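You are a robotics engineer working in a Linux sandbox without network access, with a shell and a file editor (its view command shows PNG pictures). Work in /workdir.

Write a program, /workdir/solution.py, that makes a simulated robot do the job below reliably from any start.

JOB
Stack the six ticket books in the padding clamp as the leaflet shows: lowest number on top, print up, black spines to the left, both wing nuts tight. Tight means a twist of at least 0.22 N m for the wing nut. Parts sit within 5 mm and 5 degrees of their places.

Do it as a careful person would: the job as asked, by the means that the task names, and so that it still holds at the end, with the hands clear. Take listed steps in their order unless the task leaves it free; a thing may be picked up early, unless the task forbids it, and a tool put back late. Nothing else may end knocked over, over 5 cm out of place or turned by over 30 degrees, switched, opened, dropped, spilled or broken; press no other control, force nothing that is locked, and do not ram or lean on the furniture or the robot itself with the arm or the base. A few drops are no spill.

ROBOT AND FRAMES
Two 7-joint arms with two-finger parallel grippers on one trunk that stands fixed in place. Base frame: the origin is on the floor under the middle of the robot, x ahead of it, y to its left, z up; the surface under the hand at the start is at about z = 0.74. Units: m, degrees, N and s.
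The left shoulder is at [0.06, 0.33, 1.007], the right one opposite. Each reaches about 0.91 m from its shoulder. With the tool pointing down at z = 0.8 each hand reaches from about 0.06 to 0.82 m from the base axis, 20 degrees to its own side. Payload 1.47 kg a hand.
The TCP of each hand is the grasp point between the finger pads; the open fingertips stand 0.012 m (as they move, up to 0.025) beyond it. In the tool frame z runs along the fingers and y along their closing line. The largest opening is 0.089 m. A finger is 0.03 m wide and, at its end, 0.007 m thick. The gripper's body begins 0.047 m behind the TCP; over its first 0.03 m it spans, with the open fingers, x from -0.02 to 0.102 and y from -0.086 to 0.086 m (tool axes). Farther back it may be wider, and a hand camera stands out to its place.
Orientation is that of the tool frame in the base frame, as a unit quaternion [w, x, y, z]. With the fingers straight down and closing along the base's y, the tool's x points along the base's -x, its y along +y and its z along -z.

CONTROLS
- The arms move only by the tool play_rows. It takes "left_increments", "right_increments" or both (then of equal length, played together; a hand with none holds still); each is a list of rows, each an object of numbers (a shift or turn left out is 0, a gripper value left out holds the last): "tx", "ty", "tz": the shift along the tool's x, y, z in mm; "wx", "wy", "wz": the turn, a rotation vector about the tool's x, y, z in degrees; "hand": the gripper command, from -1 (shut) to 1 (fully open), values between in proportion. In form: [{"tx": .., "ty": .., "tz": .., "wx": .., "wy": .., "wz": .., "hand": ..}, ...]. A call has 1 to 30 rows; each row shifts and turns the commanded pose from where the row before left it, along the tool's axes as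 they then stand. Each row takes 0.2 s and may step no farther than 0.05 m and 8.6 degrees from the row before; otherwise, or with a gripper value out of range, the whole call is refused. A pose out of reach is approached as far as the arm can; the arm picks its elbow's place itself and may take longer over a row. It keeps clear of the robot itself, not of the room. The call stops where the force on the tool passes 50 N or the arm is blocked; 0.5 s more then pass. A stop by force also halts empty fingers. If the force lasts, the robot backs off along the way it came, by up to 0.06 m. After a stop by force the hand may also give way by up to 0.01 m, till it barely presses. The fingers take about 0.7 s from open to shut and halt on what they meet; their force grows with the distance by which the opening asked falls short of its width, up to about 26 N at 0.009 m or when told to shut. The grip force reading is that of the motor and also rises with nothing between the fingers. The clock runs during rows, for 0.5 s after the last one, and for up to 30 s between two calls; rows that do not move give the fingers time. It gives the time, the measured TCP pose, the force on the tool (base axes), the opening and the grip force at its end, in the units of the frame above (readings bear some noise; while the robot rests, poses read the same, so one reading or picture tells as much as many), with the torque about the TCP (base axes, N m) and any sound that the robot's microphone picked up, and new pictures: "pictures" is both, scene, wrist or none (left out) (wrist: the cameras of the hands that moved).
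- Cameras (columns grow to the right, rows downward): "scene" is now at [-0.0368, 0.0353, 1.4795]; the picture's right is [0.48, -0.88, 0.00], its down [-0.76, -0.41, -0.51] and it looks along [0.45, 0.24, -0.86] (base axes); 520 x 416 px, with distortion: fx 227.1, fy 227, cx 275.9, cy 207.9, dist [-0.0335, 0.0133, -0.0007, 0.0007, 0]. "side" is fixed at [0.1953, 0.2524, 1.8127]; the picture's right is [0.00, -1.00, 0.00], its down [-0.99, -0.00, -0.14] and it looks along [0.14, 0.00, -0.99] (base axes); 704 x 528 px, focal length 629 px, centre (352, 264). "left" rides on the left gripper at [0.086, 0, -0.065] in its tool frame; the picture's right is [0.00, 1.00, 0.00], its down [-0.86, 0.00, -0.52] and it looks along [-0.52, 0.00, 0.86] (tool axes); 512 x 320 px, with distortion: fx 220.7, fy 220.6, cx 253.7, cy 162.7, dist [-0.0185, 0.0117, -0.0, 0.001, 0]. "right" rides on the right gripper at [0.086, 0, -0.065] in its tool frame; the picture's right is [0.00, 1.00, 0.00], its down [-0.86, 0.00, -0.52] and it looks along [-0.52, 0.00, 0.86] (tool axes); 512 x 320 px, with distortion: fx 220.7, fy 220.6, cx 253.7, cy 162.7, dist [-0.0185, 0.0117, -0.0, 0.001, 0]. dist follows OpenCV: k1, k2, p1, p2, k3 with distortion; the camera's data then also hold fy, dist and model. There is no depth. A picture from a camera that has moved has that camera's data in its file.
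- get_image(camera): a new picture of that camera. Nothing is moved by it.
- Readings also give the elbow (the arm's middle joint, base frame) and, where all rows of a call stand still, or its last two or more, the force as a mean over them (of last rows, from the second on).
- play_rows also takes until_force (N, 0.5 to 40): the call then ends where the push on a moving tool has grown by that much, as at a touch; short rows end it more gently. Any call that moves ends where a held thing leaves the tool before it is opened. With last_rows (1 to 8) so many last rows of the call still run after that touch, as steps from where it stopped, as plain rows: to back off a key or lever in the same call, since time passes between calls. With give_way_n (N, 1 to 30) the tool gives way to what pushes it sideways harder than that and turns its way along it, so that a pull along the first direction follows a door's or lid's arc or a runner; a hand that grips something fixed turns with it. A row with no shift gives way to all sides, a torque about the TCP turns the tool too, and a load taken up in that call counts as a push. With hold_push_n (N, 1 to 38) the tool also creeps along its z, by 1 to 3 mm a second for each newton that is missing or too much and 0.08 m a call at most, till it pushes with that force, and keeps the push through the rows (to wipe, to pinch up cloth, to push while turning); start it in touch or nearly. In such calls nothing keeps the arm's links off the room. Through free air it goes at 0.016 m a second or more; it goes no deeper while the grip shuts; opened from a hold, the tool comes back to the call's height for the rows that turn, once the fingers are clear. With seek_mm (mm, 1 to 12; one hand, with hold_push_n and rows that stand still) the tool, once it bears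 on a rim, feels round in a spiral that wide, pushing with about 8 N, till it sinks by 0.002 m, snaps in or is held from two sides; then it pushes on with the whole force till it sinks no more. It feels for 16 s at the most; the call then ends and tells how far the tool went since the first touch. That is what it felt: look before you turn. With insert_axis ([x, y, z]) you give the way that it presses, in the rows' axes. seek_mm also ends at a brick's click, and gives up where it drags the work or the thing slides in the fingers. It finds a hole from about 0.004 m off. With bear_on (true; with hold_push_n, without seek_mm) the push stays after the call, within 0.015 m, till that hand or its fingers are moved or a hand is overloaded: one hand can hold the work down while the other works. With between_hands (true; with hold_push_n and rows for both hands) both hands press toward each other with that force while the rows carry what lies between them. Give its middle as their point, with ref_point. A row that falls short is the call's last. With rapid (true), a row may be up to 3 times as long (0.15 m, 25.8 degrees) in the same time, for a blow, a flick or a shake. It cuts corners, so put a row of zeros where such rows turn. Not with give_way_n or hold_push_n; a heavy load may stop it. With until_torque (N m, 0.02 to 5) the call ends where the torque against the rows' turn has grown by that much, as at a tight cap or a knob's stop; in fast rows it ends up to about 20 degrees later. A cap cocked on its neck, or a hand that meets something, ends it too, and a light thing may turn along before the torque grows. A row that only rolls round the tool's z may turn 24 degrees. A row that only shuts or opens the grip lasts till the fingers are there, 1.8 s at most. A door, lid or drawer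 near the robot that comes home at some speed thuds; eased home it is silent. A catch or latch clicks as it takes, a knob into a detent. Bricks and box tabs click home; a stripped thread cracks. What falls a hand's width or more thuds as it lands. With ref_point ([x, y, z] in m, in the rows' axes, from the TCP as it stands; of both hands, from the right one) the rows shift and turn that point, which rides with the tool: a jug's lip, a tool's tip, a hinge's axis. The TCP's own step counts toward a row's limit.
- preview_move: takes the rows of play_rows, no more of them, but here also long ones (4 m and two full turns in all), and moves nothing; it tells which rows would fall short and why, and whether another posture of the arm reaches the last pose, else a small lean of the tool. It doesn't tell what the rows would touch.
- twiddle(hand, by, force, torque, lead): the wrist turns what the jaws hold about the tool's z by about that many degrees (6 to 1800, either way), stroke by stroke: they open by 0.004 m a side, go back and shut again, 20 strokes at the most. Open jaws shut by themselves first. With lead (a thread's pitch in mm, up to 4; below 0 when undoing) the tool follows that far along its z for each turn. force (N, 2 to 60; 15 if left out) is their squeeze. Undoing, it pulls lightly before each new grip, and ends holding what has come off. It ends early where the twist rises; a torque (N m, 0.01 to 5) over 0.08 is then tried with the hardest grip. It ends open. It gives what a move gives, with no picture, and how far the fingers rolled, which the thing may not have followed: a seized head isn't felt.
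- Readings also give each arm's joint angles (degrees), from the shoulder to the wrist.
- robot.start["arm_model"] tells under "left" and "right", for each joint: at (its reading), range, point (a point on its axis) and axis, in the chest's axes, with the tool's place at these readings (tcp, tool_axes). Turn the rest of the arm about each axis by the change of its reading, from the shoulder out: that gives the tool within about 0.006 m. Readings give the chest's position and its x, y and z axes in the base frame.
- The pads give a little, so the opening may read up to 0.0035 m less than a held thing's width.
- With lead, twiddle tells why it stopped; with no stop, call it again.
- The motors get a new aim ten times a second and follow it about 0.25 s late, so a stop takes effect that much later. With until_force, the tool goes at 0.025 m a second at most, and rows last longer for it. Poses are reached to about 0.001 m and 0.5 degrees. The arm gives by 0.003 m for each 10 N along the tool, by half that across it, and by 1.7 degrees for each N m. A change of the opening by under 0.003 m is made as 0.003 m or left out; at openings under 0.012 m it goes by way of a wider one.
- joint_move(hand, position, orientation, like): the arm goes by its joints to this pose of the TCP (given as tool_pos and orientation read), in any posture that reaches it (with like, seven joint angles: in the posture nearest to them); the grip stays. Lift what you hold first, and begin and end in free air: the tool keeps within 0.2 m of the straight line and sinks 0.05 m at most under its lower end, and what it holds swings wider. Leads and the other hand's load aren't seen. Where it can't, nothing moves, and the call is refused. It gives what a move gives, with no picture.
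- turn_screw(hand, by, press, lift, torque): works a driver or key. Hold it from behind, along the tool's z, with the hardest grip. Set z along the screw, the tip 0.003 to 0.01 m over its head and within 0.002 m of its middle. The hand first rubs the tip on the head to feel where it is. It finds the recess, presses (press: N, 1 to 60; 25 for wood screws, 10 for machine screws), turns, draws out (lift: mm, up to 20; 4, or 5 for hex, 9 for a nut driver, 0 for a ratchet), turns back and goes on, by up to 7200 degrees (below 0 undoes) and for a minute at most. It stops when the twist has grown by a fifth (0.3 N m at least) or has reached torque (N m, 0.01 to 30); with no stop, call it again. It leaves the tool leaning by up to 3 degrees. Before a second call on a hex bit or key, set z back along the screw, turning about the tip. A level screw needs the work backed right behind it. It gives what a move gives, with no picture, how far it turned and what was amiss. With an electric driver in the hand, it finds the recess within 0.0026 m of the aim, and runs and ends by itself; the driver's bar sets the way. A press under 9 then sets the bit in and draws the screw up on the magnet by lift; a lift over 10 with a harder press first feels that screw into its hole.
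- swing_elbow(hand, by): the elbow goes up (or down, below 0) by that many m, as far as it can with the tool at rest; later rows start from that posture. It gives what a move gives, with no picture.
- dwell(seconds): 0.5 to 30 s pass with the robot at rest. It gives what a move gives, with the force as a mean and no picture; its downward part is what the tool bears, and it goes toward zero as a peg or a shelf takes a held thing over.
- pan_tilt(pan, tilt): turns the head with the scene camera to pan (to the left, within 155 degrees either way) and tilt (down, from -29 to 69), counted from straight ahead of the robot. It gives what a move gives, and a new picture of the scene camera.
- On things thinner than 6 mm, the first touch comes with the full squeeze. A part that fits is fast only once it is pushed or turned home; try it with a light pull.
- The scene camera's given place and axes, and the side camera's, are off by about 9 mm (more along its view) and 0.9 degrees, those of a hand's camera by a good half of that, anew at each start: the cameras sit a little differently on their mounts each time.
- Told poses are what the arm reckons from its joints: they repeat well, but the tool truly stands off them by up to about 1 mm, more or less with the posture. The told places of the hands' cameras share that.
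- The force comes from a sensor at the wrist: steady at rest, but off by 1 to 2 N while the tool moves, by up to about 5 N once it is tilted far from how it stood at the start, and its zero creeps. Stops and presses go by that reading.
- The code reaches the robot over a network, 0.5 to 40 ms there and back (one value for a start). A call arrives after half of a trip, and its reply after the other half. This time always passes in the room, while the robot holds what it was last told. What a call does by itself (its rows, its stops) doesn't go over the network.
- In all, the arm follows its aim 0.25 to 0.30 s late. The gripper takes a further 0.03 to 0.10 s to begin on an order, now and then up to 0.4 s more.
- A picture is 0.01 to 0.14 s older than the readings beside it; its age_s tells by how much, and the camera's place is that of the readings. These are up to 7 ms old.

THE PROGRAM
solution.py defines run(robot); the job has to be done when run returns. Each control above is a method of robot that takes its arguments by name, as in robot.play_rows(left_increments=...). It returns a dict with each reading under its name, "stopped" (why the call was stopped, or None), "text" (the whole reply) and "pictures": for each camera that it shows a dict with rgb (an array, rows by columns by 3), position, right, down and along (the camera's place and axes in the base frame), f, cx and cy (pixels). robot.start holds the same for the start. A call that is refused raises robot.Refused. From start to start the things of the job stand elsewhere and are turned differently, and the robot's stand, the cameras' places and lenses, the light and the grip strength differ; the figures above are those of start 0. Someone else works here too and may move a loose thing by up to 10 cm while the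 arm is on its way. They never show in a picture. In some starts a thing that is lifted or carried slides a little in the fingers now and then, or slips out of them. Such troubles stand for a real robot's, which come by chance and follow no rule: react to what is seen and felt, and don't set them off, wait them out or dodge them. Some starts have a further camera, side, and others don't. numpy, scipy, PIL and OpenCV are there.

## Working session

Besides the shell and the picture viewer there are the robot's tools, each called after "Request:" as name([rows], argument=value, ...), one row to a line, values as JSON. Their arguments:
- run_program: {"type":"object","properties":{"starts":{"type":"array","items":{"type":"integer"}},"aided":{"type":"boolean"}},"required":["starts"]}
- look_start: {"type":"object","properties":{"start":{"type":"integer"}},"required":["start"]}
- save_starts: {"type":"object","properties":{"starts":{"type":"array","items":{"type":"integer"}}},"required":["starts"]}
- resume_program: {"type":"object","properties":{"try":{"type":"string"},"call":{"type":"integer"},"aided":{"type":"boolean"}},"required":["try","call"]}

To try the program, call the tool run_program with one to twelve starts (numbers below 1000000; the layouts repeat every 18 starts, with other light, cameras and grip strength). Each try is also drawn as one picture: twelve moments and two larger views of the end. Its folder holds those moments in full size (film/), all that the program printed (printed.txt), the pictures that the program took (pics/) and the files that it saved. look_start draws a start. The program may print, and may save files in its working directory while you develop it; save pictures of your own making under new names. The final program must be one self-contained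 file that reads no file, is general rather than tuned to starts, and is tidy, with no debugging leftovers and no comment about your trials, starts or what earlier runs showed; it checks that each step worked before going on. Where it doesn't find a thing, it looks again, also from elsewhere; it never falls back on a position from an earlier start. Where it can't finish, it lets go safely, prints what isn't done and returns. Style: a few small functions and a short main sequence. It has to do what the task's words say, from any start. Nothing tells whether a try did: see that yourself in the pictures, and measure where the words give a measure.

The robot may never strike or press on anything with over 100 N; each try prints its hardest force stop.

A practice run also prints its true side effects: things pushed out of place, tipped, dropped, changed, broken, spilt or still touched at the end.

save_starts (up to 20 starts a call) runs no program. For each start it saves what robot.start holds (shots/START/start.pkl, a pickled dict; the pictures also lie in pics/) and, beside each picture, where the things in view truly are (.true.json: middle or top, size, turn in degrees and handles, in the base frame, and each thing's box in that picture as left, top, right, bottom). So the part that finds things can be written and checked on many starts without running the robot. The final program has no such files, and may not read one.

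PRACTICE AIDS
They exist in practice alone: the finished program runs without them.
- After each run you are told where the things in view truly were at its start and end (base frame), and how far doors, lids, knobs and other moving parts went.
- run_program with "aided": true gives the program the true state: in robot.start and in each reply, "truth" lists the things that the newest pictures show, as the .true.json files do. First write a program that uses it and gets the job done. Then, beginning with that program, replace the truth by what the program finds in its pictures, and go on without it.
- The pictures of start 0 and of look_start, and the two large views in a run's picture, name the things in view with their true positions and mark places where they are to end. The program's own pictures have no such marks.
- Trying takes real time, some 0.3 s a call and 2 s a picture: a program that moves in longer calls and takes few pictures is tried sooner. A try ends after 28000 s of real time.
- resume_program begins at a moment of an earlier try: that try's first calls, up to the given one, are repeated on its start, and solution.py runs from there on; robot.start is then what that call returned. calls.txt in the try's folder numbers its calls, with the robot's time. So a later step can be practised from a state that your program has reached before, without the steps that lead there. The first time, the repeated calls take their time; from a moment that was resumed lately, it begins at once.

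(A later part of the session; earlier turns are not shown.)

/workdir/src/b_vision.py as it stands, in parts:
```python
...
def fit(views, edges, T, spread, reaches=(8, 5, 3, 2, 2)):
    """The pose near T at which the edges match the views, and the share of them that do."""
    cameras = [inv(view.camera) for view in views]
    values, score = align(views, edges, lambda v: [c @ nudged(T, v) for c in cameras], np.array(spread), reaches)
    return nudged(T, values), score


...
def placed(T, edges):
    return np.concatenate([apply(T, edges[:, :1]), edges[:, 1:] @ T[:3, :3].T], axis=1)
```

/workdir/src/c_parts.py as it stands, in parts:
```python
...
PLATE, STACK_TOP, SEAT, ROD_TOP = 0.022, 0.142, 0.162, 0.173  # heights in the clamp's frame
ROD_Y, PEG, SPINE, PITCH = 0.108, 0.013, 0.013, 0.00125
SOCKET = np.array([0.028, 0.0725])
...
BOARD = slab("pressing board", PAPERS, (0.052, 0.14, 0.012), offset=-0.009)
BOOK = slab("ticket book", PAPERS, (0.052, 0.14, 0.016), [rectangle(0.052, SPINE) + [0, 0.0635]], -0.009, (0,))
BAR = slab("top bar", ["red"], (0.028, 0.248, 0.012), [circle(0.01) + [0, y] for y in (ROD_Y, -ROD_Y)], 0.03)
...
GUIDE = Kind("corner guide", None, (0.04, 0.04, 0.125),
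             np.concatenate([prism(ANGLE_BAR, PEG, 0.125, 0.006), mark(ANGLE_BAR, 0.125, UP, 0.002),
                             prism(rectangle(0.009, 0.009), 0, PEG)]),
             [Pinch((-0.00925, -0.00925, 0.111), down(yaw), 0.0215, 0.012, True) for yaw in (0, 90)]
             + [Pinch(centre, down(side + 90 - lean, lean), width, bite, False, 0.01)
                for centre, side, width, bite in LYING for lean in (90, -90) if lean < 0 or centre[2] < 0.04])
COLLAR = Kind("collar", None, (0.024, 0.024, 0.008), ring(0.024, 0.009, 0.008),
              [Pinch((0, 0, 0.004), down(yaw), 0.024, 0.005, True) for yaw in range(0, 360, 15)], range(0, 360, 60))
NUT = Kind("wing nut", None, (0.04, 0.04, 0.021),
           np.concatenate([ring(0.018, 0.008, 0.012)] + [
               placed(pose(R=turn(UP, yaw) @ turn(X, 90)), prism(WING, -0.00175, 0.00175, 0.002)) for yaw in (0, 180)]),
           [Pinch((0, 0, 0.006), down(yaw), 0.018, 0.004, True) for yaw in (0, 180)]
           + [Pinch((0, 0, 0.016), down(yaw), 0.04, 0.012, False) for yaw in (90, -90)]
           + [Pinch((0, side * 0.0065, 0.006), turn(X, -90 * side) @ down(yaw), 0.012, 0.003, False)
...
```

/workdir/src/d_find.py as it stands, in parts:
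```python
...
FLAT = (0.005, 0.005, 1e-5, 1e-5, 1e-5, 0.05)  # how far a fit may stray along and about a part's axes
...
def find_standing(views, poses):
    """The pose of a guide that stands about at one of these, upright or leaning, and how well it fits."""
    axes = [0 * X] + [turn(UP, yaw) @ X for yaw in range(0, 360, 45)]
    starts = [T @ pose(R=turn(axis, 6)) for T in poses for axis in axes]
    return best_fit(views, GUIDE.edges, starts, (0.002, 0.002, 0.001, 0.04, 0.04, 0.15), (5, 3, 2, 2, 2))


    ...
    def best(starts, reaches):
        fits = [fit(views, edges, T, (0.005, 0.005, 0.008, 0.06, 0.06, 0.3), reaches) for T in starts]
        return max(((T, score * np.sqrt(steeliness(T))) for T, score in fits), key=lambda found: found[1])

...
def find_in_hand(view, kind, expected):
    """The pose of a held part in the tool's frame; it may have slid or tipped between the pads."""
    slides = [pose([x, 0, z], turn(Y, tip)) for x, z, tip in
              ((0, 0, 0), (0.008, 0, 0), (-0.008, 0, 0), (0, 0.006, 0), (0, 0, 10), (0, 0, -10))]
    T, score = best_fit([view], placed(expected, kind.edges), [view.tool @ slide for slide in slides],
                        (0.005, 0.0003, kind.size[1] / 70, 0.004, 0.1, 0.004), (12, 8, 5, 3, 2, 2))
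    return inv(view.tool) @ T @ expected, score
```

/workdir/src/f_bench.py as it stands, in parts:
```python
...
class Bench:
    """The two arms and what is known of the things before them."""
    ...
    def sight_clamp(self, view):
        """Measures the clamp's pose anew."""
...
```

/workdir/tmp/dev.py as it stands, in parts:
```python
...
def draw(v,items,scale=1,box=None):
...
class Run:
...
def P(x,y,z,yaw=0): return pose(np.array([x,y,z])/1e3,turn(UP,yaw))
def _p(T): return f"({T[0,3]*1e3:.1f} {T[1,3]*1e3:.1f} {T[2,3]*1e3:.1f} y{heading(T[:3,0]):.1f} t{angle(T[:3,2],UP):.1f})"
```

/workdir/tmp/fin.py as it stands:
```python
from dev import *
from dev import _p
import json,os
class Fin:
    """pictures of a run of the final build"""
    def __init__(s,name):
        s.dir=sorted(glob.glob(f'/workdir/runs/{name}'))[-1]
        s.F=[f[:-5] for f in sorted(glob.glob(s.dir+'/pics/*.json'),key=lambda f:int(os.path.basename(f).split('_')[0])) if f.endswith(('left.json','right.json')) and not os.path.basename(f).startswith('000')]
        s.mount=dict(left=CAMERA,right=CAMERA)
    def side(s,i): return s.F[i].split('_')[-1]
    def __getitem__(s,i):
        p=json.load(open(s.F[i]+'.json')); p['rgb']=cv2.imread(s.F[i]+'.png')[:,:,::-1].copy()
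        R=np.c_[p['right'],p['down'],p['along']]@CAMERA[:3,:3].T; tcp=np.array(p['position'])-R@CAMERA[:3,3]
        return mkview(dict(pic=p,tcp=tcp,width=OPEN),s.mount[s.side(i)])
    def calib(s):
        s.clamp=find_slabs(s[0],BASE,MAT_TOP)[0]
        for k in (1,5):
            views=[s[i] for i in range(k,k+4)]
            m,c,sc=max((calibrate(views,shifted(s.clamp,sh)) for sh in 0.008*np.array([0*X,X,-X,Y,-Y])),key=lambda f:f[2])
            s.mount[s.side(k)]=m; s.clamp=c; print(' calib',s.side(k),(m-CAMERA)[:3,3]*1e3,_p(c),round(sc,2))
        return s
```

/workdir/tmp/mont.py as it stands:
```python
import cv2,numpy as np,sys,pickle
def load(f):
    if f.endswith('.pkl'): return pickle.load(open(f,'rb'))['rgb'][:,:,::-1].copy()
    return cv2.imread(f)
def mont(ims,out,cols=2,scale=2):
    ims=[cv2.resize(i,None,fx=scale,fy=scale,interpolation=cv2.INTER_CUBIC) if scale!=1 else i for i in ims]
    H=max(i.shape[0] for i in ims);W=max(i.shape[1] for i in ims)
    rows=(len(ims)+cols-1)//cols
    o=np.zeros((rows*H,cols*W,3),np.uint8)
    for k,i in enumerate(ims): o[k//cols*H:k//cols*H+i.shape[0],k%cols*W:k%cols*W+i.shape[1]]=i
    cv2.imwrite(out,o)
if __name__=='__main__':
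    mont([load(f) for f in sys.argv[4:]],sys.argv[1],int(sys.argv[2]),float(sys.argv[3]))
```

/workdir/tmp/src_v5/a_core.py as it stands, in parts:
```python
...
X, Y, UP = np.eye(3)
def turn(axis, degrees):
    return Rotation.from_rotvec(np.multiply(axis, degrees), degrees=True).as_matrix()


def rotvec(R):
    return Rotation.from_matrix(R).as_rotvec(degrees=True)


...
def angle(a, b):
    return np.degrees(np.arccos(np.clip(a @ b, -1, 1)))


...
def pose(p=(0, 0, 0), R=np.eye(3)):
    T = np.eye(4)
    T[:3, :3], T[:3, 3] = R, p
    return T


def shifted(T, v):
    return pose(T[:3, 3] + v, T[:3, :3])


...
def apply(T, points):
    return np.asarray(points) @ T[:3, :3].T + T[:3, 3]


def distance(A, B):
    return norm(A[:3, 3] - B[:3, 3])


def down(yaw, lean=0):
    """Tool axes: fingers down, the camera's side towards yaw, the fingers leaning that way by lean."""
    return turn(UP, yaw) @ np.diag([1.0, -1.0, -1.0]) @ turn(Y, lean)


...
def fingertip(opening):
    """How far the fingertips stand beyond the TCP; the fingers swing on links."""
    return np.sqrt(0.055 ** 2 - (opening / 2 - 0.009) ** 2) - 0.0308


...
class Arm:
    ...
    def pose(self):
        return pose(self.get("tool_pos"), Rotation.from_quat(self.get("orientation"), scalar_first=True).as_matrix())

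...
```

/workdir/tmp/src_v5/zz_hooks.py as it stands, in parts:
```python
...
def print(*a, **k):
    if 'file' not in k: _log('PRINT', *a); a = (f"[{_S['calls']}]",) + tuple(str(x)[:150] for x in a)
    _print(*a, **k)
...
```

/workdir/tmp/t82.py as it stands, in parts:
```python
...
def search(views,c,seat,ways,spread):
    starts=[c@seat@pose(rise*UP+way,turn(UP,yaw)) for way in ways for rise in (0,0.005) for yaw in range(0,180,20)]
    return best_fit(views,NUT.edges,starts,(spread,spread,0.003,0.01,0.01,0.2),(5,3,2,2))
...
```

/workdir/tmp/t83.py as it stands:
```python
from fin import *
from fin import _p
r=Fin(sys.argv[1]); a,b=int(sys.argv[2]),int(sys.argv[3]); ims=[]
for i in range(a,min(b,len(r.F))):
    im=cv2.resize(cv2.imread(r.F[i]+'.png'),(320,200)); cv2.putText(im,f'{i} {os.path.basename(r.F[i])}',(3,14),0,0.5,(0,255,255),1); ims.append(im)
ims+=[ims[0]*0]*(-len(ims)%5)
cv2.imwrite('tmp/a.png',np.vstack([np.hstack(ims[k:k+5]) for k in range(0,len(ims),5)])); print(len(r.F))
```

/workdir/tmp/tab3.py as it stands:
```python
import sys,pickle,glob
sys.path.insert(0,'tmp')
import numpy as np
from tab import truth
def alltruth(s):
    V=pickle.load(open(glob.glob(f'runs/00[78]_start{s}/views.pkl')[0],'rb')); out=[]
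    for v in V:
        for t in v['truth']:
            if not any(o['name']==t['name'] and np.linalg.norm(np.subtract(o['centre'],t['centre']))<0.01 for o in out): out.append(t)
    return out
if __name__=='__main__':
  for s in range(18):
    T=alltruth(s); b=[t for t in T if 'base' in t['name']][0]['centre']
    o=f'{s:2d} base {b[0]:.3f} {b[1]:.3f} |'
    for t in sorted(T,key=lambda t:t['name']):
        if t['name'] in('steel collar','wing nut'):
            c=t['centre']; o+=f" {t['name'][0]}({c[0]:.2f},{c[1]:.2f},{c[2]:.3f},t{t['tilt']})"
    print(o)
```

View /workdir/tmp/b.png

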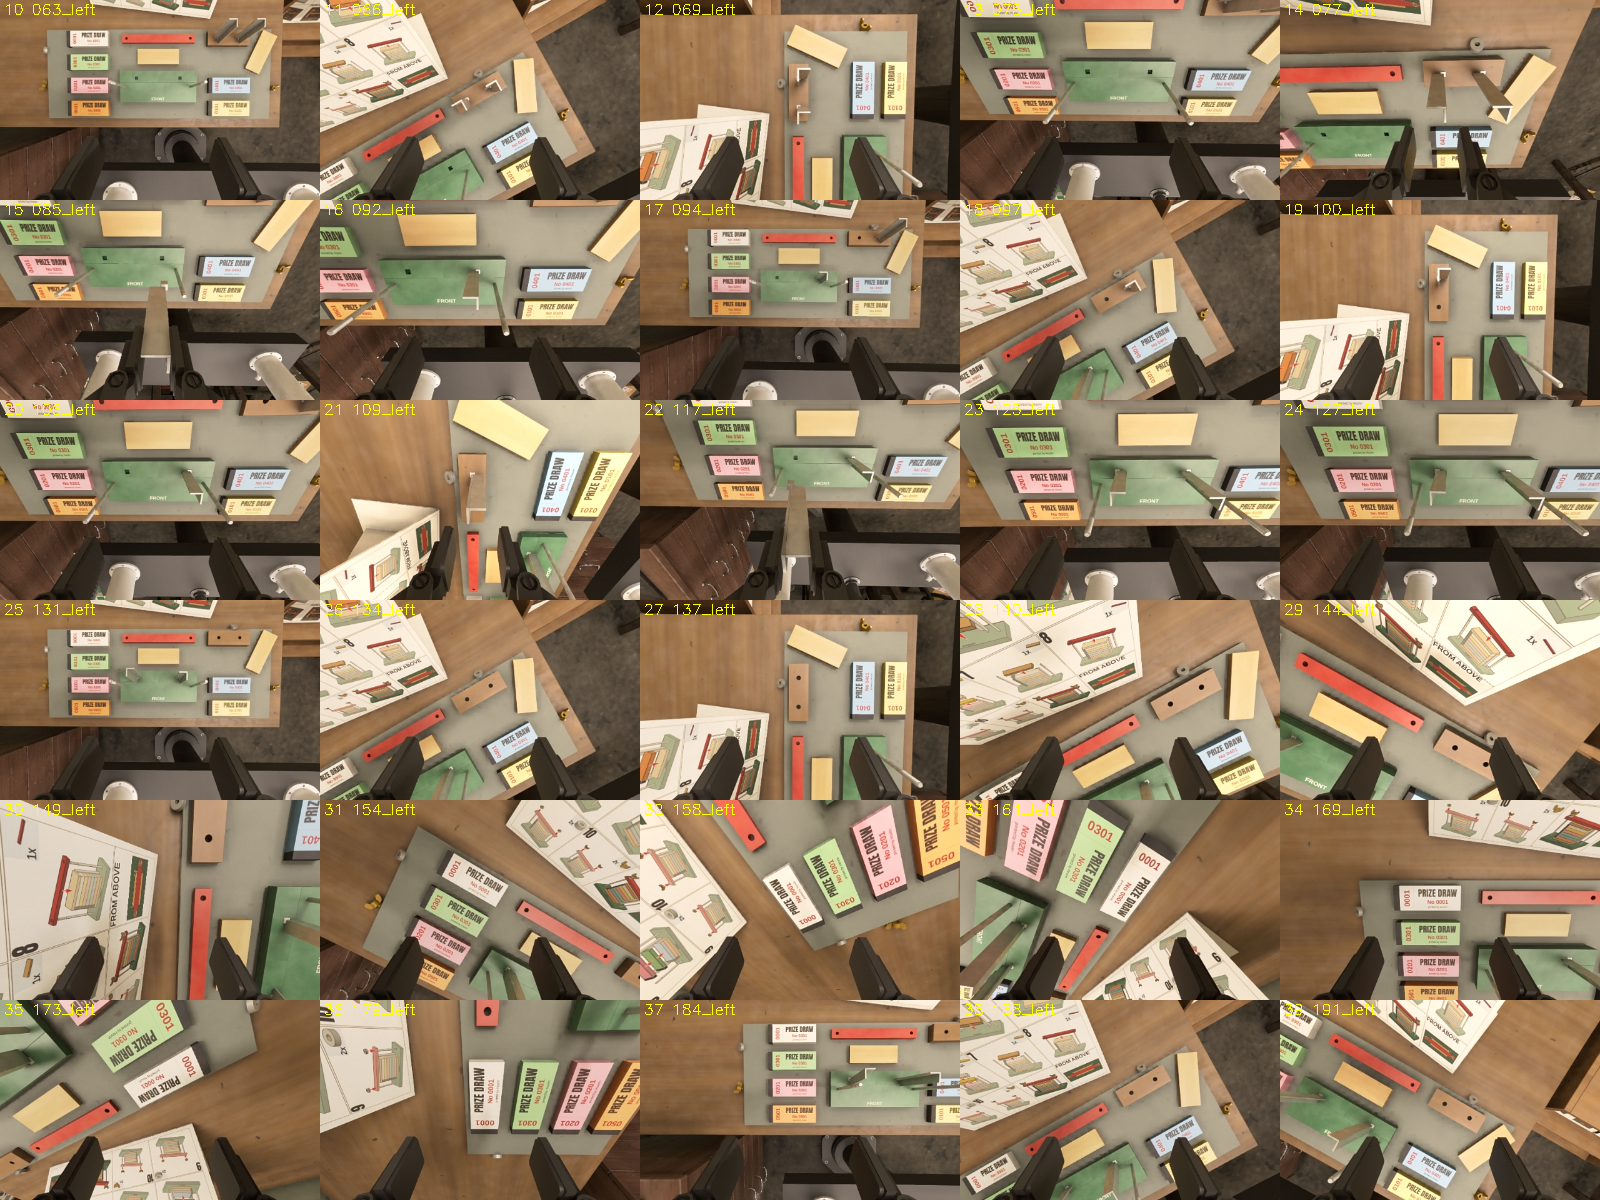

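View /workdir/tmp/a.png

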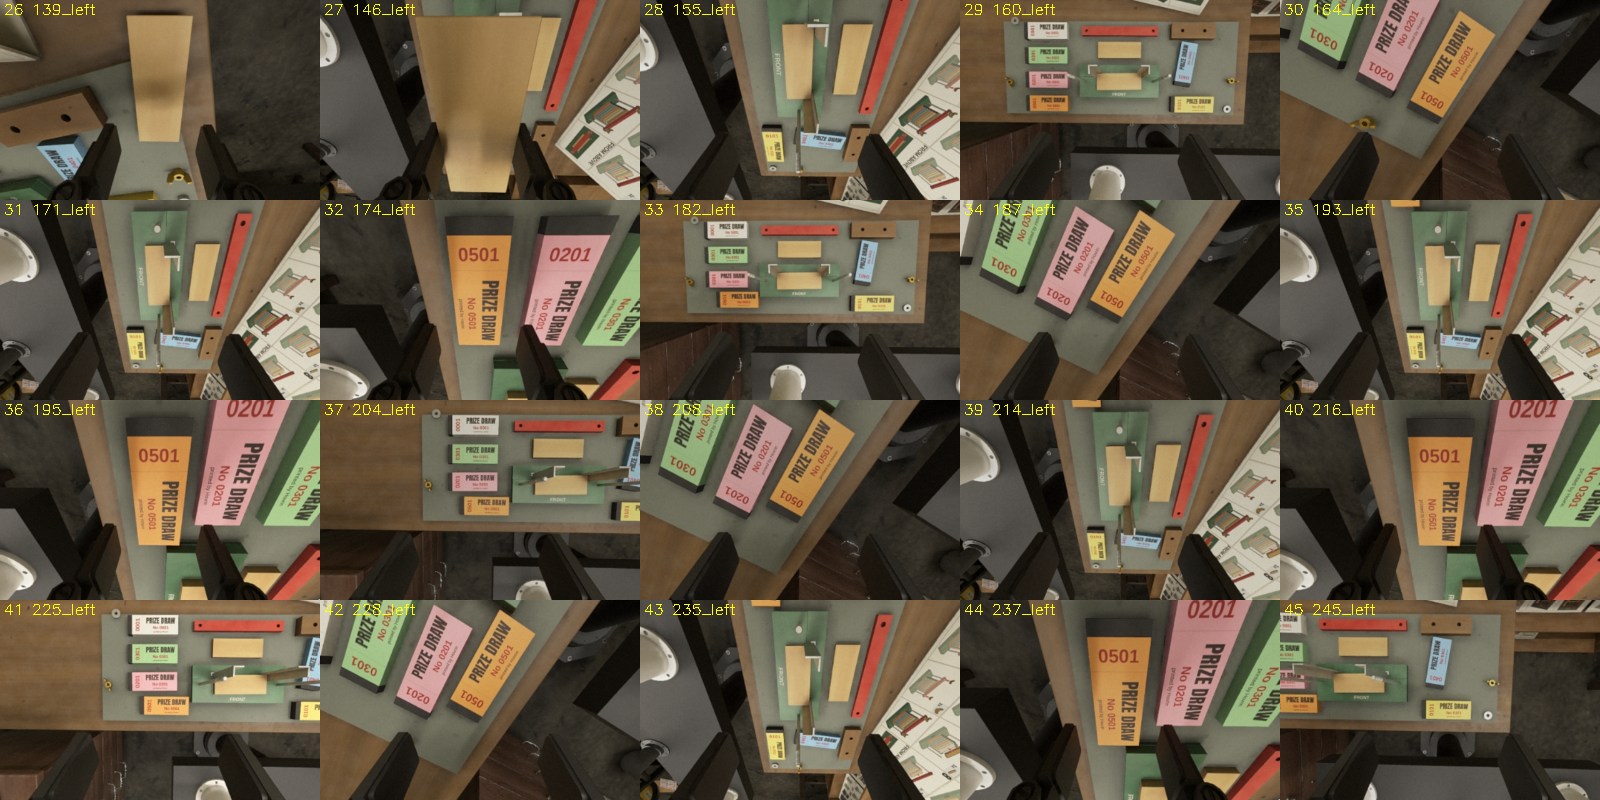

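```bash
cd /workdir && awk '/get_image/{n++} n>=33 && n<=42 {printf "%s:%s %s %s; ", n-1,$1,$2,$4}' runs/039_start103/calls.txt; echo; cat > tmp/t87.py <<'EOF'
from fin import *
from fin import _p
r=Fin('039_start100').calib(); B=Bench.__new__(Bench); B.clamp=r.clamp; B.barred=False
ims=[]
for k,(i_cl,i_take,i_hand,i_chk,place) in enumerate(((13,14,15,16,pose([*SOCKET*[1,-1],PLATE-PEG],turn(UP,-90))),(20,21,22,23,pose([*SOCKET,PLATE-PEG])))):
    B.sight_clamp(r[i_cl]); goal=B.clamp@place; print('clamp',_p(B.clamp),'goal',_p(goal))
    T,s=find_standing([r[i_take-3],r[i_take-2],r[i_take]],[pose(r[i_take].tool[:3,3]*[1,1,0]+[0.009,0.009*y,0.757],turn(UP,yaw)) for yaw in range(0,360,90) for y in (1,-1)]); print(' in holder',_p(T),round(s,2),'lean',T[:2,2])
    v=r[i_hand]; held=inv(v.tool)@shifted(goal,(v.tool[2,3]-0.761-0.111+0.012-fingertip(0.0215)+0.0)*UP)
    h,s=find_in_hand(v,GUIDE,held); print(' tool',_p(v.tool),'in hand',(h-held)[:3,3]*1e3,rotvec(h[:3,:3]@held[:3,:3].T),round(s,2))
    ims.append(draw(v,[(GUIDE.edges,v.tool@h)],2))
    v=r[i_chk]; print(' check',[( _p(T),round(s,2)) for T,s in (fit([v],GUIDE.edges,goal,FLAT),find_standing([v],[goal]))]); T,s=find_standing([v],[goal]); print(T[:2,2])
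    ims.append(draw(v,[(GUIDE.edges,T)],2))
cv2.imwrite('tmp/a.png',cv2.resize(np.vstack([np.hstack(ims[:2]),np.hstack(ims[2:])]),None,fx=0.8,fy=0.8))
EOF
python tmp/t87.py
```

```text
32:144 240.4 get_image; 32:145 241.4 play_rows; 32:146 244.2 play_rows; 32:147 245.1 play_rows; 32:148 246.8 play_rows; 32:149 249.8 play_rows; 32:150 251.9 play_rows; 33:151 251.9 get_image; 33:152 256.9 play_rows; 33:153 258.4 swing_elbow; 33:154 260.1 play_rows; 34:155 260.2 get_image; 34:156 260.3 preview_move; 34:157 260.4 preview_move; 34:158 262.9 play_rows; 34:159 265.4 play_rows; 34:160 266.9 play_rows; 35:161 267.0 get_image; 35:162 269.8 play_rows; 36:163 269.8 get_image; 36:164 270.9 play_rows; 36:165 274.2 play_rows; 36:166 275.1 play_rows; 36:167 276.9 play_rows; 36:168 279.6 play_rows; 36:169 281.7 play_rows; 36:170 283.0 swing_elbow; 37:171 283.0 get_image; 37:172 288.1 play_rows; 37:173 289.9 play_rows; 38:174 289.9 get_image; 38:175 290.1 preview_move; 38:176 290.1 preview_move; 38:177 292.6 play_rows; 38:178 295.2 play_rows; 38:179 296.8 play_rows; 39:180 296.8 get_image; 39:181 300.1 play_rows; 40:182 300.1 get_image; 40:183 301.1 play_rows; 40:184 304.4 play_rows; 40:185 305.3 play_rows; 40:186 307.0 play_rows; 40:187 309.8 play_rows; 40:188 311.9 play_rows; 40:189 313.1 swing_elbow; 41:190 313.2 get_image; 41:191 318.0 play_rows; 41:192 319.8 play_rows; 
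 calib left [ 2.61  3.09 -0.38] (466.7 190.0 752.0 y-0.0 t0.0) 0.86
 calib right [-2.61  2.61 -5.65] (467.0 189.6 752.0 y-0.1 t0.0) 0.81
clamp (466.3 190.1 752.0 y-0.1 t0.0) goal (494.1 117.5 761.0 y-90.1 t0.0)
 in holder (629.1 -9.9 756.7 y-90.6 t0.0) 0.7 lean [ 0. -0.]
 tool (485.4 126.4 1063.1 y0.2 t179.9) in hand [ 1.36  0.53 -0.  ] [-0.    1.21 -0.01] 0.58
 check [('(494.0 117.3 761.0 y-90.3 t0.0)', np.float64(0.87)), ('(494.1 117.5 761.0 y-90.4 t0.1)', np.float64(0.88))]
[-0. -0.]
clamp (466.0 189.9 752.0 y-0.1 t0.0) goal (494.0 262.4 761.0 y-0.1 t0.0)
 in holder (629.4 -80.2 757.4 y-89.4 t0.2) 0.75 lean [-0.  0.]
 tool (484.4 251.5 1064.6 y0.1 t179.5) in hand [-0.84  0.55  5.65] [ 0.23  3.98 -0.04] 0.57
 check [('(499.9 267.2 761.0 y-1.0 t0.0)', np.float64(0.37)), ('(494.3 262.0 760.5 y-0.4 t5.3)', np.float64(0.73))]
[0.07 0.06]
```

View /workdir/tmp/a.png

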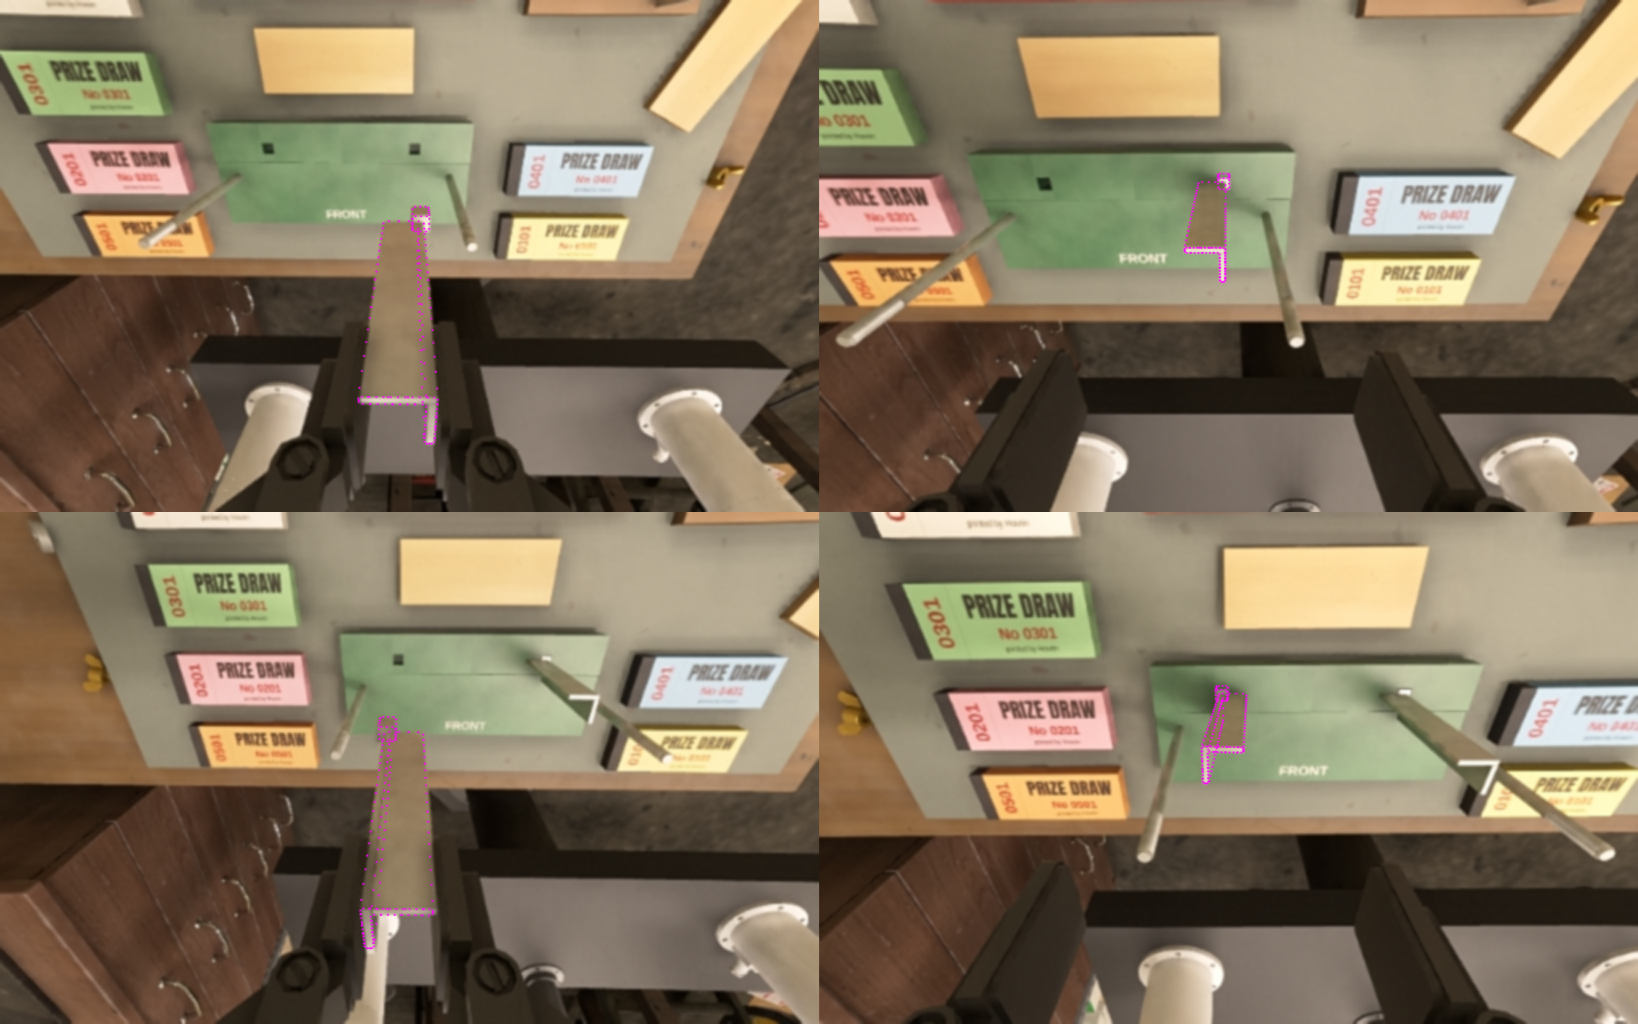

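```bash
cd /workdir && python - <<'EOF'
import glob,re
for f in sorted(glob.glob('runs/03[357]_*/log.txt')):
    step=None; L=open(f).read().split('\n'); out=[]
    for i,l in enumerate(L):
        if 'STEP' in l: step=l.split('STEP')[1].strip()
        if 'in hand' in l and step.startswith('corner'):
            m=re.findall(r'-?\d+\.\d*',l.split('in hand')[1]); nxt=' '.join(L[i+1:i+7])
            if max(abs(float(x)) for x in m[:6])>2.5 or 'seek' in nxt: out.append(l.split('in hand')[1]+(' SEEK' if 'seek' in nxt else ''))
    if out: print(f[5:16],out)
EOF
python tmp/t83.py 039_start98 72 97
```

```text
033_start54 [' [-4.2  0.2 -0.5] [-0.  -1.1 -0. ] 0.56 SEEK']
033_start55 [' [-1.6  0.3  5.3] [-0.   2.2 -0. ] 0.47 SEEK']
033_start56 [' [0.5 0.2 0.2] [-0.1  0.1  0. ] 0.58 SEEK']
033_start57 [' [0.2 0.1 0. ] [-0.1  0.2  0. ] 0.57 SEEK']
033_start59 [' [ 0.8  0.1 -0. ] [-0.1  0.4  0.1] 0.61 SEEK']
033_start61 [' [ 1.1 -0.1 -0.3] [-0.   0.5  0. ] 0.57 SEEK']
033_start63 [' [ 0.9  0.1 -0.1] [-0.1  0.5 -0. ] 0.61 SEEK']
033_start65 [' [ 1.3  0.1 -0.2] [ 0.1  0.4 -0.1] 0.55 SEEK', ' [ 1.   0.6 -0.1] [-0.1  0.8  0. ] 0.65 SEEK', ' [-1.7  0.5  5.6] [-0.2  0.3 -0. ] 0.60 SEEK']
035_start55 [' [-1.4  0.   5.3] [ 0.1  2.5 -0. ] 0.56 SEEK']
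035_start62 [' [1.8 0.3 0.3] [-0.1 -0.1  0. ] 0.59 SEEK']
035_start65 [' [ 0.1  0.5 -0.3] [-0.1  0.7  0. ] 0.64 SEEK']
035_start66 [' [-2.8 -0.   0. ] [ 0.  -0.9 -0. ] 0.45']
035_start68 [' [ 2.5 -0.5 -0.4] [0.1 1.7 0.1] 0.68 SEEK']
035_start69 [' [ 0.7 -0.2 -0. ] [-0.   0.4 -0. ] 0.43 SEEK', ' [ 0.8 -0.5 -0.1] [0.  0.5 0. ] 0.53 SEEK']
035_start73 [' [-0.3 -0.6 -0.1] [ 0.4  0.2 -0. ] 0.59 SEEK']
037_start73 [' [ 1.1  0.6 -0.7] [-0.1  0.9  0. ] 0.52 SEEK', ' [-0.1  0.5  0. ] [0.1 0.6 0. ] 0.54 SEEK']
037_start74 [' [ 0.8 -0.2 -0.2] [ 0.1  0.5 -0. ] 0.54 SEEK']
037_start75 [' [-1.6  0.1  5.3] [0.  2.8 0. ] 0.49 SEEK']
037_start76 [' [ 0.7  0.3 -0.2] [-0.1  0.5 -0. ] 0.61 SEEK']
037_start77 [' [ 0.7  0.1 -0. ] [ 0.1  0.3 -0. ] 0.62 SEEK']
037_start78 [' [-0.7  0.4  0.3] [ 0.  -0.5  0.1] 0.47 SEEK']
037_start79 [' [ 1.9 -0.1  5.5] [ 0.   1.7 -0. ] 0.45']
037_start82 [' [ 0.6 -0.2 -0.1] [-0.1  1.   0. ] 0.52 SEEK', ' [ 4.8 -1.1 -0.5] [0.4 2.5 0. ] 0.63 SEEK']
162
```

View /workdir/tmp/a.png

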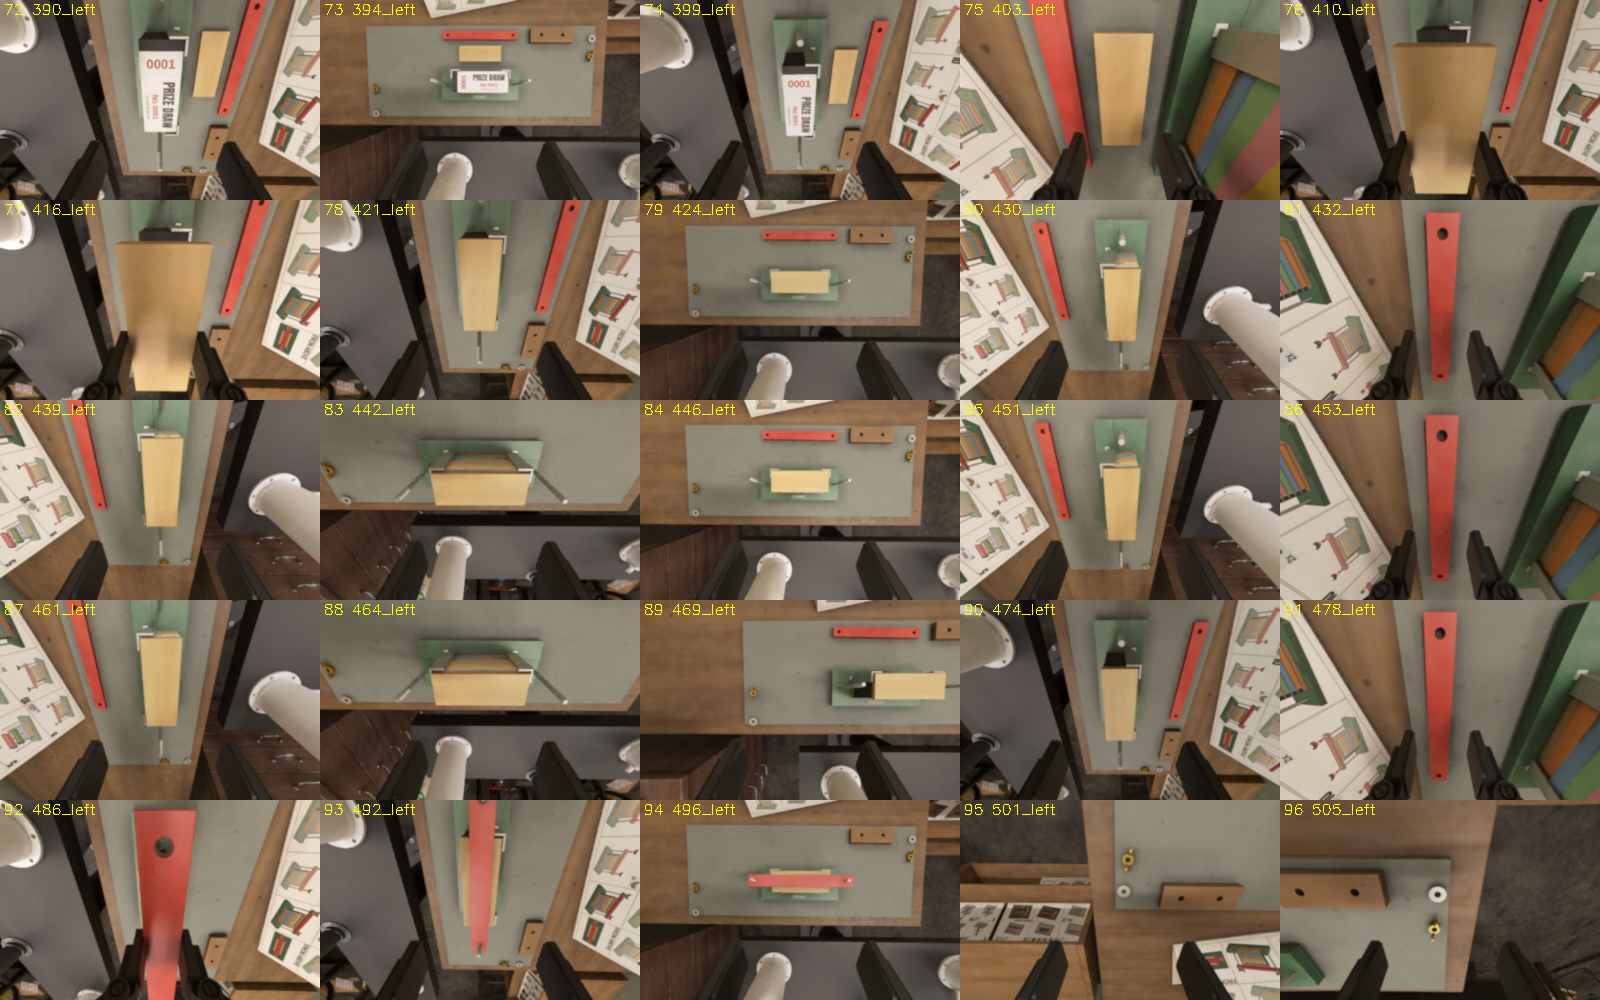

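```bash
cd /workdir && cat > tmp/t88.py <<'EOF'
from dev import *
from dev import _p
from multiprocessing import Pool
import re
KINDS={k.name:k for k in (GUIDE,BOARD,BOOK,BAR,COLLAR,NUT)}
def job(name):
    r=Run(name); L=open(r.dir+'/log.txt').read().split('\n'); out=[]; first=False
    for i,l in enumerate(L):
        m=re.search(r'plan (.*) (left|right) cost .* at \((.*?)\) tool \((.*?)\) w',l)
        if m:
            kind=KINDS[m[1]]; f=lambda s:[float(x.lstrip('yt')) for x in s.split()]; a,t=f(m[3]),f(m[4]); first=a[4]<0.1 and t[4]>179.9
            held=inv(pose(np.array(t[:3])/1e3,down(t[3])))@P(*a[:4])
        m=re.search(r'view (\d+) insert',l)
        if m and first:
            first=False; v=r[int(m[1])]
            slides=[pose([x,0,z],turn(Y,tip)) for x,z,tip in ((0,0,0),(0.008,0,0),(-0.008,0,0),(0,0.006,0),(0,0,10),(0,0,-10))]
            F=[fit([v],placed(held,kind.edges),v.tool@s,(0.005,0.0003,kind.size[1]/70,0.004,0.1,0.004),(12,8,5,3,2,2)) for s in slides]
            j=int(np.argmax([f[1] for f in F])); H=[inv(v.tool)@f[0]@held for f in F]; d=lambda h:np.r_[(h-held)[[0,2],3]*1e3,rotvec(h[:3,:3]@held[:3,:3].T)[1]].round(1)
            if distance(H[j],H[0])>0.0015 or angle(H[j][:3,2],H[0][:3,2])>2: out.append(f'{name} v{m[1]} {kind.name[:9]} nominal {d(H[0])} {F[0][1]:.2f}  best#{j} {d(H[j])} {F[j][1]:.2f}')
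    return out
with Pool(2) as p:
    for o in p.imap(job,[d.split('/')[-1] for d in sorted(glob.glob('runs/03[357]_*'))]):
        for l in o: print(l)
EOF
python tmp/t88.py
```

```text
033_start55 v106 wing nut nominal [-0.6 -0.2 -0.1] 0.60  best#5 [-0.6 -0.5 -2.8] 0.61
033_start57 v78 top bar nominal [1.  1.1 0.2] 0.91  best#1 [8.1 1.1 0.1] 0.95
033_start62 v28 pressing  nominal [ 2.3 -3.5  2.8] 0.43  best#3 [-0.   5.4 -4.3] 0.77
033_start65 v108 collar nominal [ 3.  -0.3  3.2] 0.78  best#3 [-3.1  6.1 -1.7] 0.82
035_start62 v28 pressing  nominal [ 1.4 -3.4  2.4] 0.50  best#5 [ 0.5 -0.5  0.2] 0.72
035_start62 v69 pressing  nominal [ 0.4  3.1 -2.6] 0.79  best#5 [-0.   5.1 -4.3] 0.80
035_start65 v109 collar nominal [2.7 0.  2.7] 0.81  best#3 [-3.4  5.9 -2.1] 0.87
035_start72 v105 wing nut nominal [ 0.5 -0.6  1.5] 0.60  best#5 [-0.2 -0.2 -1. ] 0.61
035_start73 v78 top bar nominal [-0.2 -2.2 -2. ] 0.59  best#3 [0.2 3.2 0.4] 0.78
037_start68 v106 wing nut nominal [-0.1 -0.5  1.2] 0.65  best#5 [-0.7 -0.1 -0.9] 0.67
037_start73 v74 top bar nominal [-0.2 -2.1 -2.1] 0.57  best#4 [0.9 1.4 2.4] 0.64
037_start79 v28 pressing  nominal [ 0.5 -2.9  1.7] 0.72  best#3 [ 0.1 -0.5 -0.2] 0.77
037_start79 v34 ticket bo nominal [0.7 0.9 0. ] 0.53  best#3 [-0.5  4.5 -2.9] 0.90
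037_start79 v52 ticket bo nominal [ 1.1 -0.1  0.6] 0.39  best#5 [-0.3  5.4 -3.9] 0.86
037_start79 v116 wing nut nominal [0.1 0.2 0.5] 0.38  best#5 [ 0.1 -0.3 -3.2] 0.39
037_start80 v29 pressing  nominal [-0.3 -1.   1. ] 0.70  best#3 [-0.6  0.4 -0.2] 0.77
037_start80 v91 collar nominal [2.3 0.5 2.4] 0.76  best#3 [-4.8  5.5 -2. ] 0.84
037_start80 v107 wing nut nominal [-0.3 -0.2  1.6] 0.50  best#5 [-2.7  1.3 -7.7] 0.56
037_start82 v61 ticket bo nominal [ 0.3  2.2 -0.9] 0.65  best#5 [-0.3  5.1 -3.4] 0.89
```

```bash
cd /workdir && sed -i 's/first=a\[4\]<0.1 and t\[4\]>179.9/first=a[4]<1.5 and t[4]>178.5/' tmp/t88.py && python - <<'EOF'
s=open('/workdir/tmp/t88.py').read()
s=s.replace("            if distance(H[j],H[0])>0.0015 or angle(H[j][:3,2],H[0][:3,2])>2: out.append(f'{name} v{m[1]} {kind.name[:9]} nominal {d(H[0])} {F[0][1]:.2f}  best#{j} {d(H[j])} {F[j][1]:.2f}')",
"""            k=int(np.argmax([f[1]-min(20*distance(h,held),0.12) for f,h in zip(F,H)]))
            after=[x.split('left')[1].split()[0] if 'feel' in x else 'SEEK' for x in L[i+1:i+8] if 'feel' in x or 'seek' in x]
            if distance(H[j],H[k])>0.001 or distance(H[j],held)>0.0035: out.append(f'{name} v{m[1]} {kind.name[:9]} old {d(H[j])} {F[j][1]:.2f}  new {d(H[k])} {F[k][1]:.2f} {after}')""")
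open('/workdir/tmp/t88.py','w').write(s)
EOF
python tmp/t88.py
```

```text
033_start54 v28 pressing  old [-1.   4.9 -3.4] 0.83  new [-1.   4.9 -3.4] 0.83 ['2.6', '-0.9']
033_start56 v64 ticket bo old [ 0.2  4.5 -2.9] 0.96  new [ 0.2  4.5 -2.9] 0.96 ['8.5']
033_start57 v78 top bar old [8.1 1.1 0.1] 0.95  new [1.  1.1 0.2] 0.91 ['34.4', 'SEEK']
033_start62 v28 pressing  old [-0.   5.4 -4.3] 0.77  new [-0.   5.4 -4.3] 0.77 ['2.1', '-0.2']
033_start65 v70 pressing  old [ 0.2  3.8 -3.4] 0.90  new [ 0.2  3.8 -3.4] 0.90 ['3.3']
033_start65 v108 collar old [-3.1  6.1 -1.7] 0.82  new [2.5 0.2 2. ] 0.78 ['25.3', 'SEEK']
035_start62 v69 pressing  old [-0.   5.1 -4.3] 0.80  new [ 0.4  3.1 -2.6] 0.79 ['4.1']
035_start62 v74 top bar old [0.2 4.1 0.9] 0.85  new [0.2 4.1 0.9] 0.85 ['35.8', 'SEEK']
035_start65 v109 collar old [-3.4  5.9 -2.1] 0.87  new [2.7 0.  2.7] 0.81 ['23.5', 'SEEK']
035_start66 v16 corner gu old [-5.8 -0.1 -1.1] 0.47  new [-5.8 -0.1 -1.1] 0.47 ['0.8']
035_start67 v50 ticket bo old [-0.2  5.2 -0.4] 0.85  new [-0.2  5.2 -0.4] 0.85 ['3.0']
035_start70 v28 pressing  old [ 0.7 -2.6  0.7] 0.89  new [ 0.4 -1.2 -0.4] 0.87 ['4.7', '0.1']
037_start73 v74 top bar old [0.9 1.4 2.4] 0.64  new [-0.2 -0.3 -1.7] 0.62 ['33.0', 'SEEK']
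037_start76 v16 corner gu old [-0.4  5.4  3. ] 0.50  new [-0.4  5.4  3. ] 0.50 ['1.9']
037_start76 v34 ticket bo old [ 0.3  3.9 -2.7] 0.90  new [ 0.3  3.9 -2.7] 0.90 ['6.5', '-0.2']
037_start76 v78 top bar old [1.2 3.7 3.2] 0.94  new [1.2 3.7 3.2] 0.94 ['2.0']
037_start79 v23 corner gu old [0.8 5.6 1.6] 0.45  new [0.8 5.6 1.6] 0.45 ['0.8']
037_start79 v34 ticket bo old [-0.5  4.5 -2.9] 0.90  new [-0.5  4.5 -2.9] 0.90 ['1.9', '-0.3']
037_start79 v52 ticket bo old [-0.3  5.4 -3.9] 0.86  new [-0.3  5.4 -3.9] 0.86 ['1.7']
037_start80 v35 ticket bo old [ 1.4  0.2 -0.5] 0.79  new [-0.1  0.5 -0.2] 0.78 ['2.5', '-0.0']
037_start80 v91 collar old [-4.8  5.5 -2. ] 0.84  new [-4.8  5.5 -2. ] 0.84 ['21.1', 'SEEK']
037_start81 v23 corner gu old [-1.6  5.2  2.8] 0.46  new [0.3 0.1 0.4] 0.40 ['2.2']
037_start82 v61 ticket bo old [-0.3  5.1 -3.4] 0.89  new [-0.3  5.1 -3.4] 0.89 ['1.9']
```

```bash
cd /workdir && python - <<'EOF'
s=open('/workdir/tmp/t88.py').read()
s=s.replace("            j=int(np.argmax([f[1] for f in F]));","            j=int(np.argmax([f[1] for f in F])); F+=[fit([v],placed(held,kind.edges),v.tool@s,(0.005,0.0003,kind.size[1]/70,0.004,0.1,0.004),(4,3,2,2)) for s in slides];")
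s=s.replace("if distance(H[j],H[k])>0.001 or distance(H[j],held)>0.0035:","if distance(H[j],H[k])>0.001 or distance(H[j],held)>0.0035 and kind in (GUIDE,COLLAR,NUT):").replace("new {d(H[k])}","new#{k} {d(H[k])}")
open('/workdir/tmp/t88.py','w').write(s)
EOF
python tmp/t88.py
```

```text
033_start56 v34 ticket bo old [-0.1  3.2 -1.6] 0.84  new#9 [-0.5  4.4 -2.6] 0.95 ['4.6', '-0.1']
033_start57 v78 top bar old [8.1 1.1 0.1] 0.95  new#6 [0.4 1.1 0.2] 0.94 ['34.4', 'SEEK']
033_start65 v108 collar old [-3.1  6.1 -1.7] 0.82  new#5 [2.5 0.2 2. ] 0.78 ['25.3', 'SEEK']
035_start62 v69 pressing  old [-0.   5.1 -4.3] 0.80  new#0 [ 0.4  3.1 -2.6] 0.79 ['4.1']
035_start65 v109 collar old [-3.4  5.9 -2.1] 0.87  new#6 [2.7 0.  2.6] 0.83 ['23.5', 'SEEK']
035_start66 v16 corner gu old [-5.8 -0.1 -1.1] 0.47  new#0 [-5.8 -0.1 -1.1] 0.47 ['0.8']
035_start70 v28 pressing  old [ 0.7 -2.6  0.7] 0.89  new#3 [ 0.4 -1.2 -0.4] 0.87 ['4.7', '0.1']
037_start73 v74 top bar old [0.9 1.4 2.4] 0.64  new#9 [0.2 3.3 0.6] 0.81 ['33.0', 'SEEK']
037_start76 v16 corner gu old [-0.4  5.4  3. ] 0.50  new#3 [-0.4  5.4  3. ] 0.50 ['1.9']
037_start79 v23 corner gu old [0.8 5.6 1.6] 0.45  new#3 [0.8 5.6 1.6] 0.45 ['0.8']
037_start80 v35 ticket bo old [ 1.4  0.2 -0.5] 0.79  new#6 [-0.1  0.5 -0.2] 0.78 ['2.5', '-0.0']
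037_start80 v91 collar old [-4.8  5.5 -2. ] 0.84  new#6 [2.4 0.5 2.3] 0.77 ['21.1', 'SEEK']
037_start80 v107 wing nut old [-2.7  1.3 -7.7] 0.56  new#6 [-1.4  0.5 -2.9] 0.56 ['5.7', 'SEEK']
037_start81 v23 corner gu old [-1.6  5.2  2.8] 0.46  new#6 [0.2 0.3 0.4] 0.44 ['2.2']
```

```bash
cd /workdir && cat > tmp/t89.py <<'EOF'
from dev import *
from dev import _p
import re
ims=[]
for name,n in (('037_start79',23),('037_start76',16),('037_start81',23)):
    r=Run(name); L=open(r.dir+'/log.txt').read().split('\n'); i=[k for k,l in enumerate(L) if f'view {n} insert' in l][0]; print('\n'.join(l[:150] for l in L[i-5:i+3]))
    v=r[n]; pinch=GUIDE.pinches[0]; best=None
    for pinch in GUIDE.pinches[:2]:
        held=inv(pose(pinch.centre,pinch.axes)@pose((pinch.bite-fingertip(pinch.width))*UP))
        F=[fit([v],placed(held,GUIDE.edges),v.tool@pose([0,0,z]),(0.005,0.0003,0.0006,0.004,0.1,0.004),re_) for z,re_ in ((0,(4,3,2,2)),(0.006,(12,8,5,3,2,2)))]
        if best is None or max(f[1] for f in F)>max(f[1] for f in best[1]): best=held,F
    held,F=best; print([round(f[1],2) for f in F])
    ims.append(np.vstack([draw(v,[(GUIDE.edges,f[0]@held)],3,(apply(v.tool@held,[-0.01,-0.01,0.08]),160)) for f in F]))
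cv2.imwrite('tmp/a.png',np.hstack(ims))
EOF
python tmp/t89.py
```

```text
  93  155.9       fit take (529.4 -29.3 756.1 y-89.5 t0.1) 0.68
  93  155.9       fit fit_level (529.5 -29.1 818.6 y-0.3 t0.0) 0.58
  95  160.7       feel left -0.0 [520.5 -20.1 879.2] F [0.0, 0.2, 0.0]
  96  161.8       grip 0.0216 F [-0.1, 0.2, 0.1]
  98  166.6    TRUTH corner(389 306 1000 1 1)
  99  166.6    view 23 insert/put/bring left yaw 0 lean 1 [ 386.2  304.1 1064.4] J [-36 -35  30 128  16  84 -12]
  99  166.6       in hand [ 1.9 -0.1  5.5] [ 0.   1.7 -0. ] 0.45
 101  173.3      STOP left stopped in row 23 (left hand): the force on the tool changed by as much as was asked; the commanded pose now l  [0.3877, 0.
[np.float64(0.35), np.float64(0.44)]
  63  112.4       fit take (629.6 -179.2 756.9 y-88.8 t0.2) 0.68
  63  112.4       fit fit_level (630.0 -179.3 819.4 y0.0 t0.0) 0.61
  65  117.5       feel left -0.2 [ 620.9 -169.4  879.9] F [0.6, -0.3, 0.0]
  66  118.5       grip 0.0216 F [0.6, -0.3, 0.0]
  68  122.2    TRUTH corner(488 26 1004 -90 1) steel(588 -306 751 -107 48)
  69  122.2    view 16 insert/put/bring right yaw 0 lean 0 [ 485.9   28.  1064.6] J [  2  22  49  80 -16  85  50]
  69  122.2       in hand [ 1.2 -0.2 -0.1] [-0.1  0.9  0. ] 0.53
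  71  128.9      STOP right stopped in row 22 (right hand): the force on the tool changed by as much as was asked; the commanded pose now   [0.4865, 0
[np.float64(0.55), np.float64(0.4)]
  92  153.8       fit take (581.1 -80.0 756.4 y-89.7 t0.3) 0.70
  92  153.8       fit fit_level (580.4 -79.7 818.9 y0.0 t0.0) 0.62
  94  158.5       feel left -0.7 [571.1 -70.  878.9] F [0.0, 0.1, 0.0]
  95  159.7       grip 0.0216 F [0.0, -0.1, 0.1]
  97  164.3    TRUTH corner(437 254 1002 0 1)
  98  164.3    view 23 insert/put/bring left yaw -0 lean 0 [ 434.5  252.2 1062.5] J [-22 -22  28 120  10  79   2]
  98  164.3       in hand [0.4 0.2 0.2] [0.1 0.3 0. ] 0.49
 100  170.6      STOP left stopped in row 20 (left hand): the force on the tool changed by as much as was asked; the commanded pose now l  [0.436, 0.2
[np.float64(0.49), np.float64(0.45)]
```

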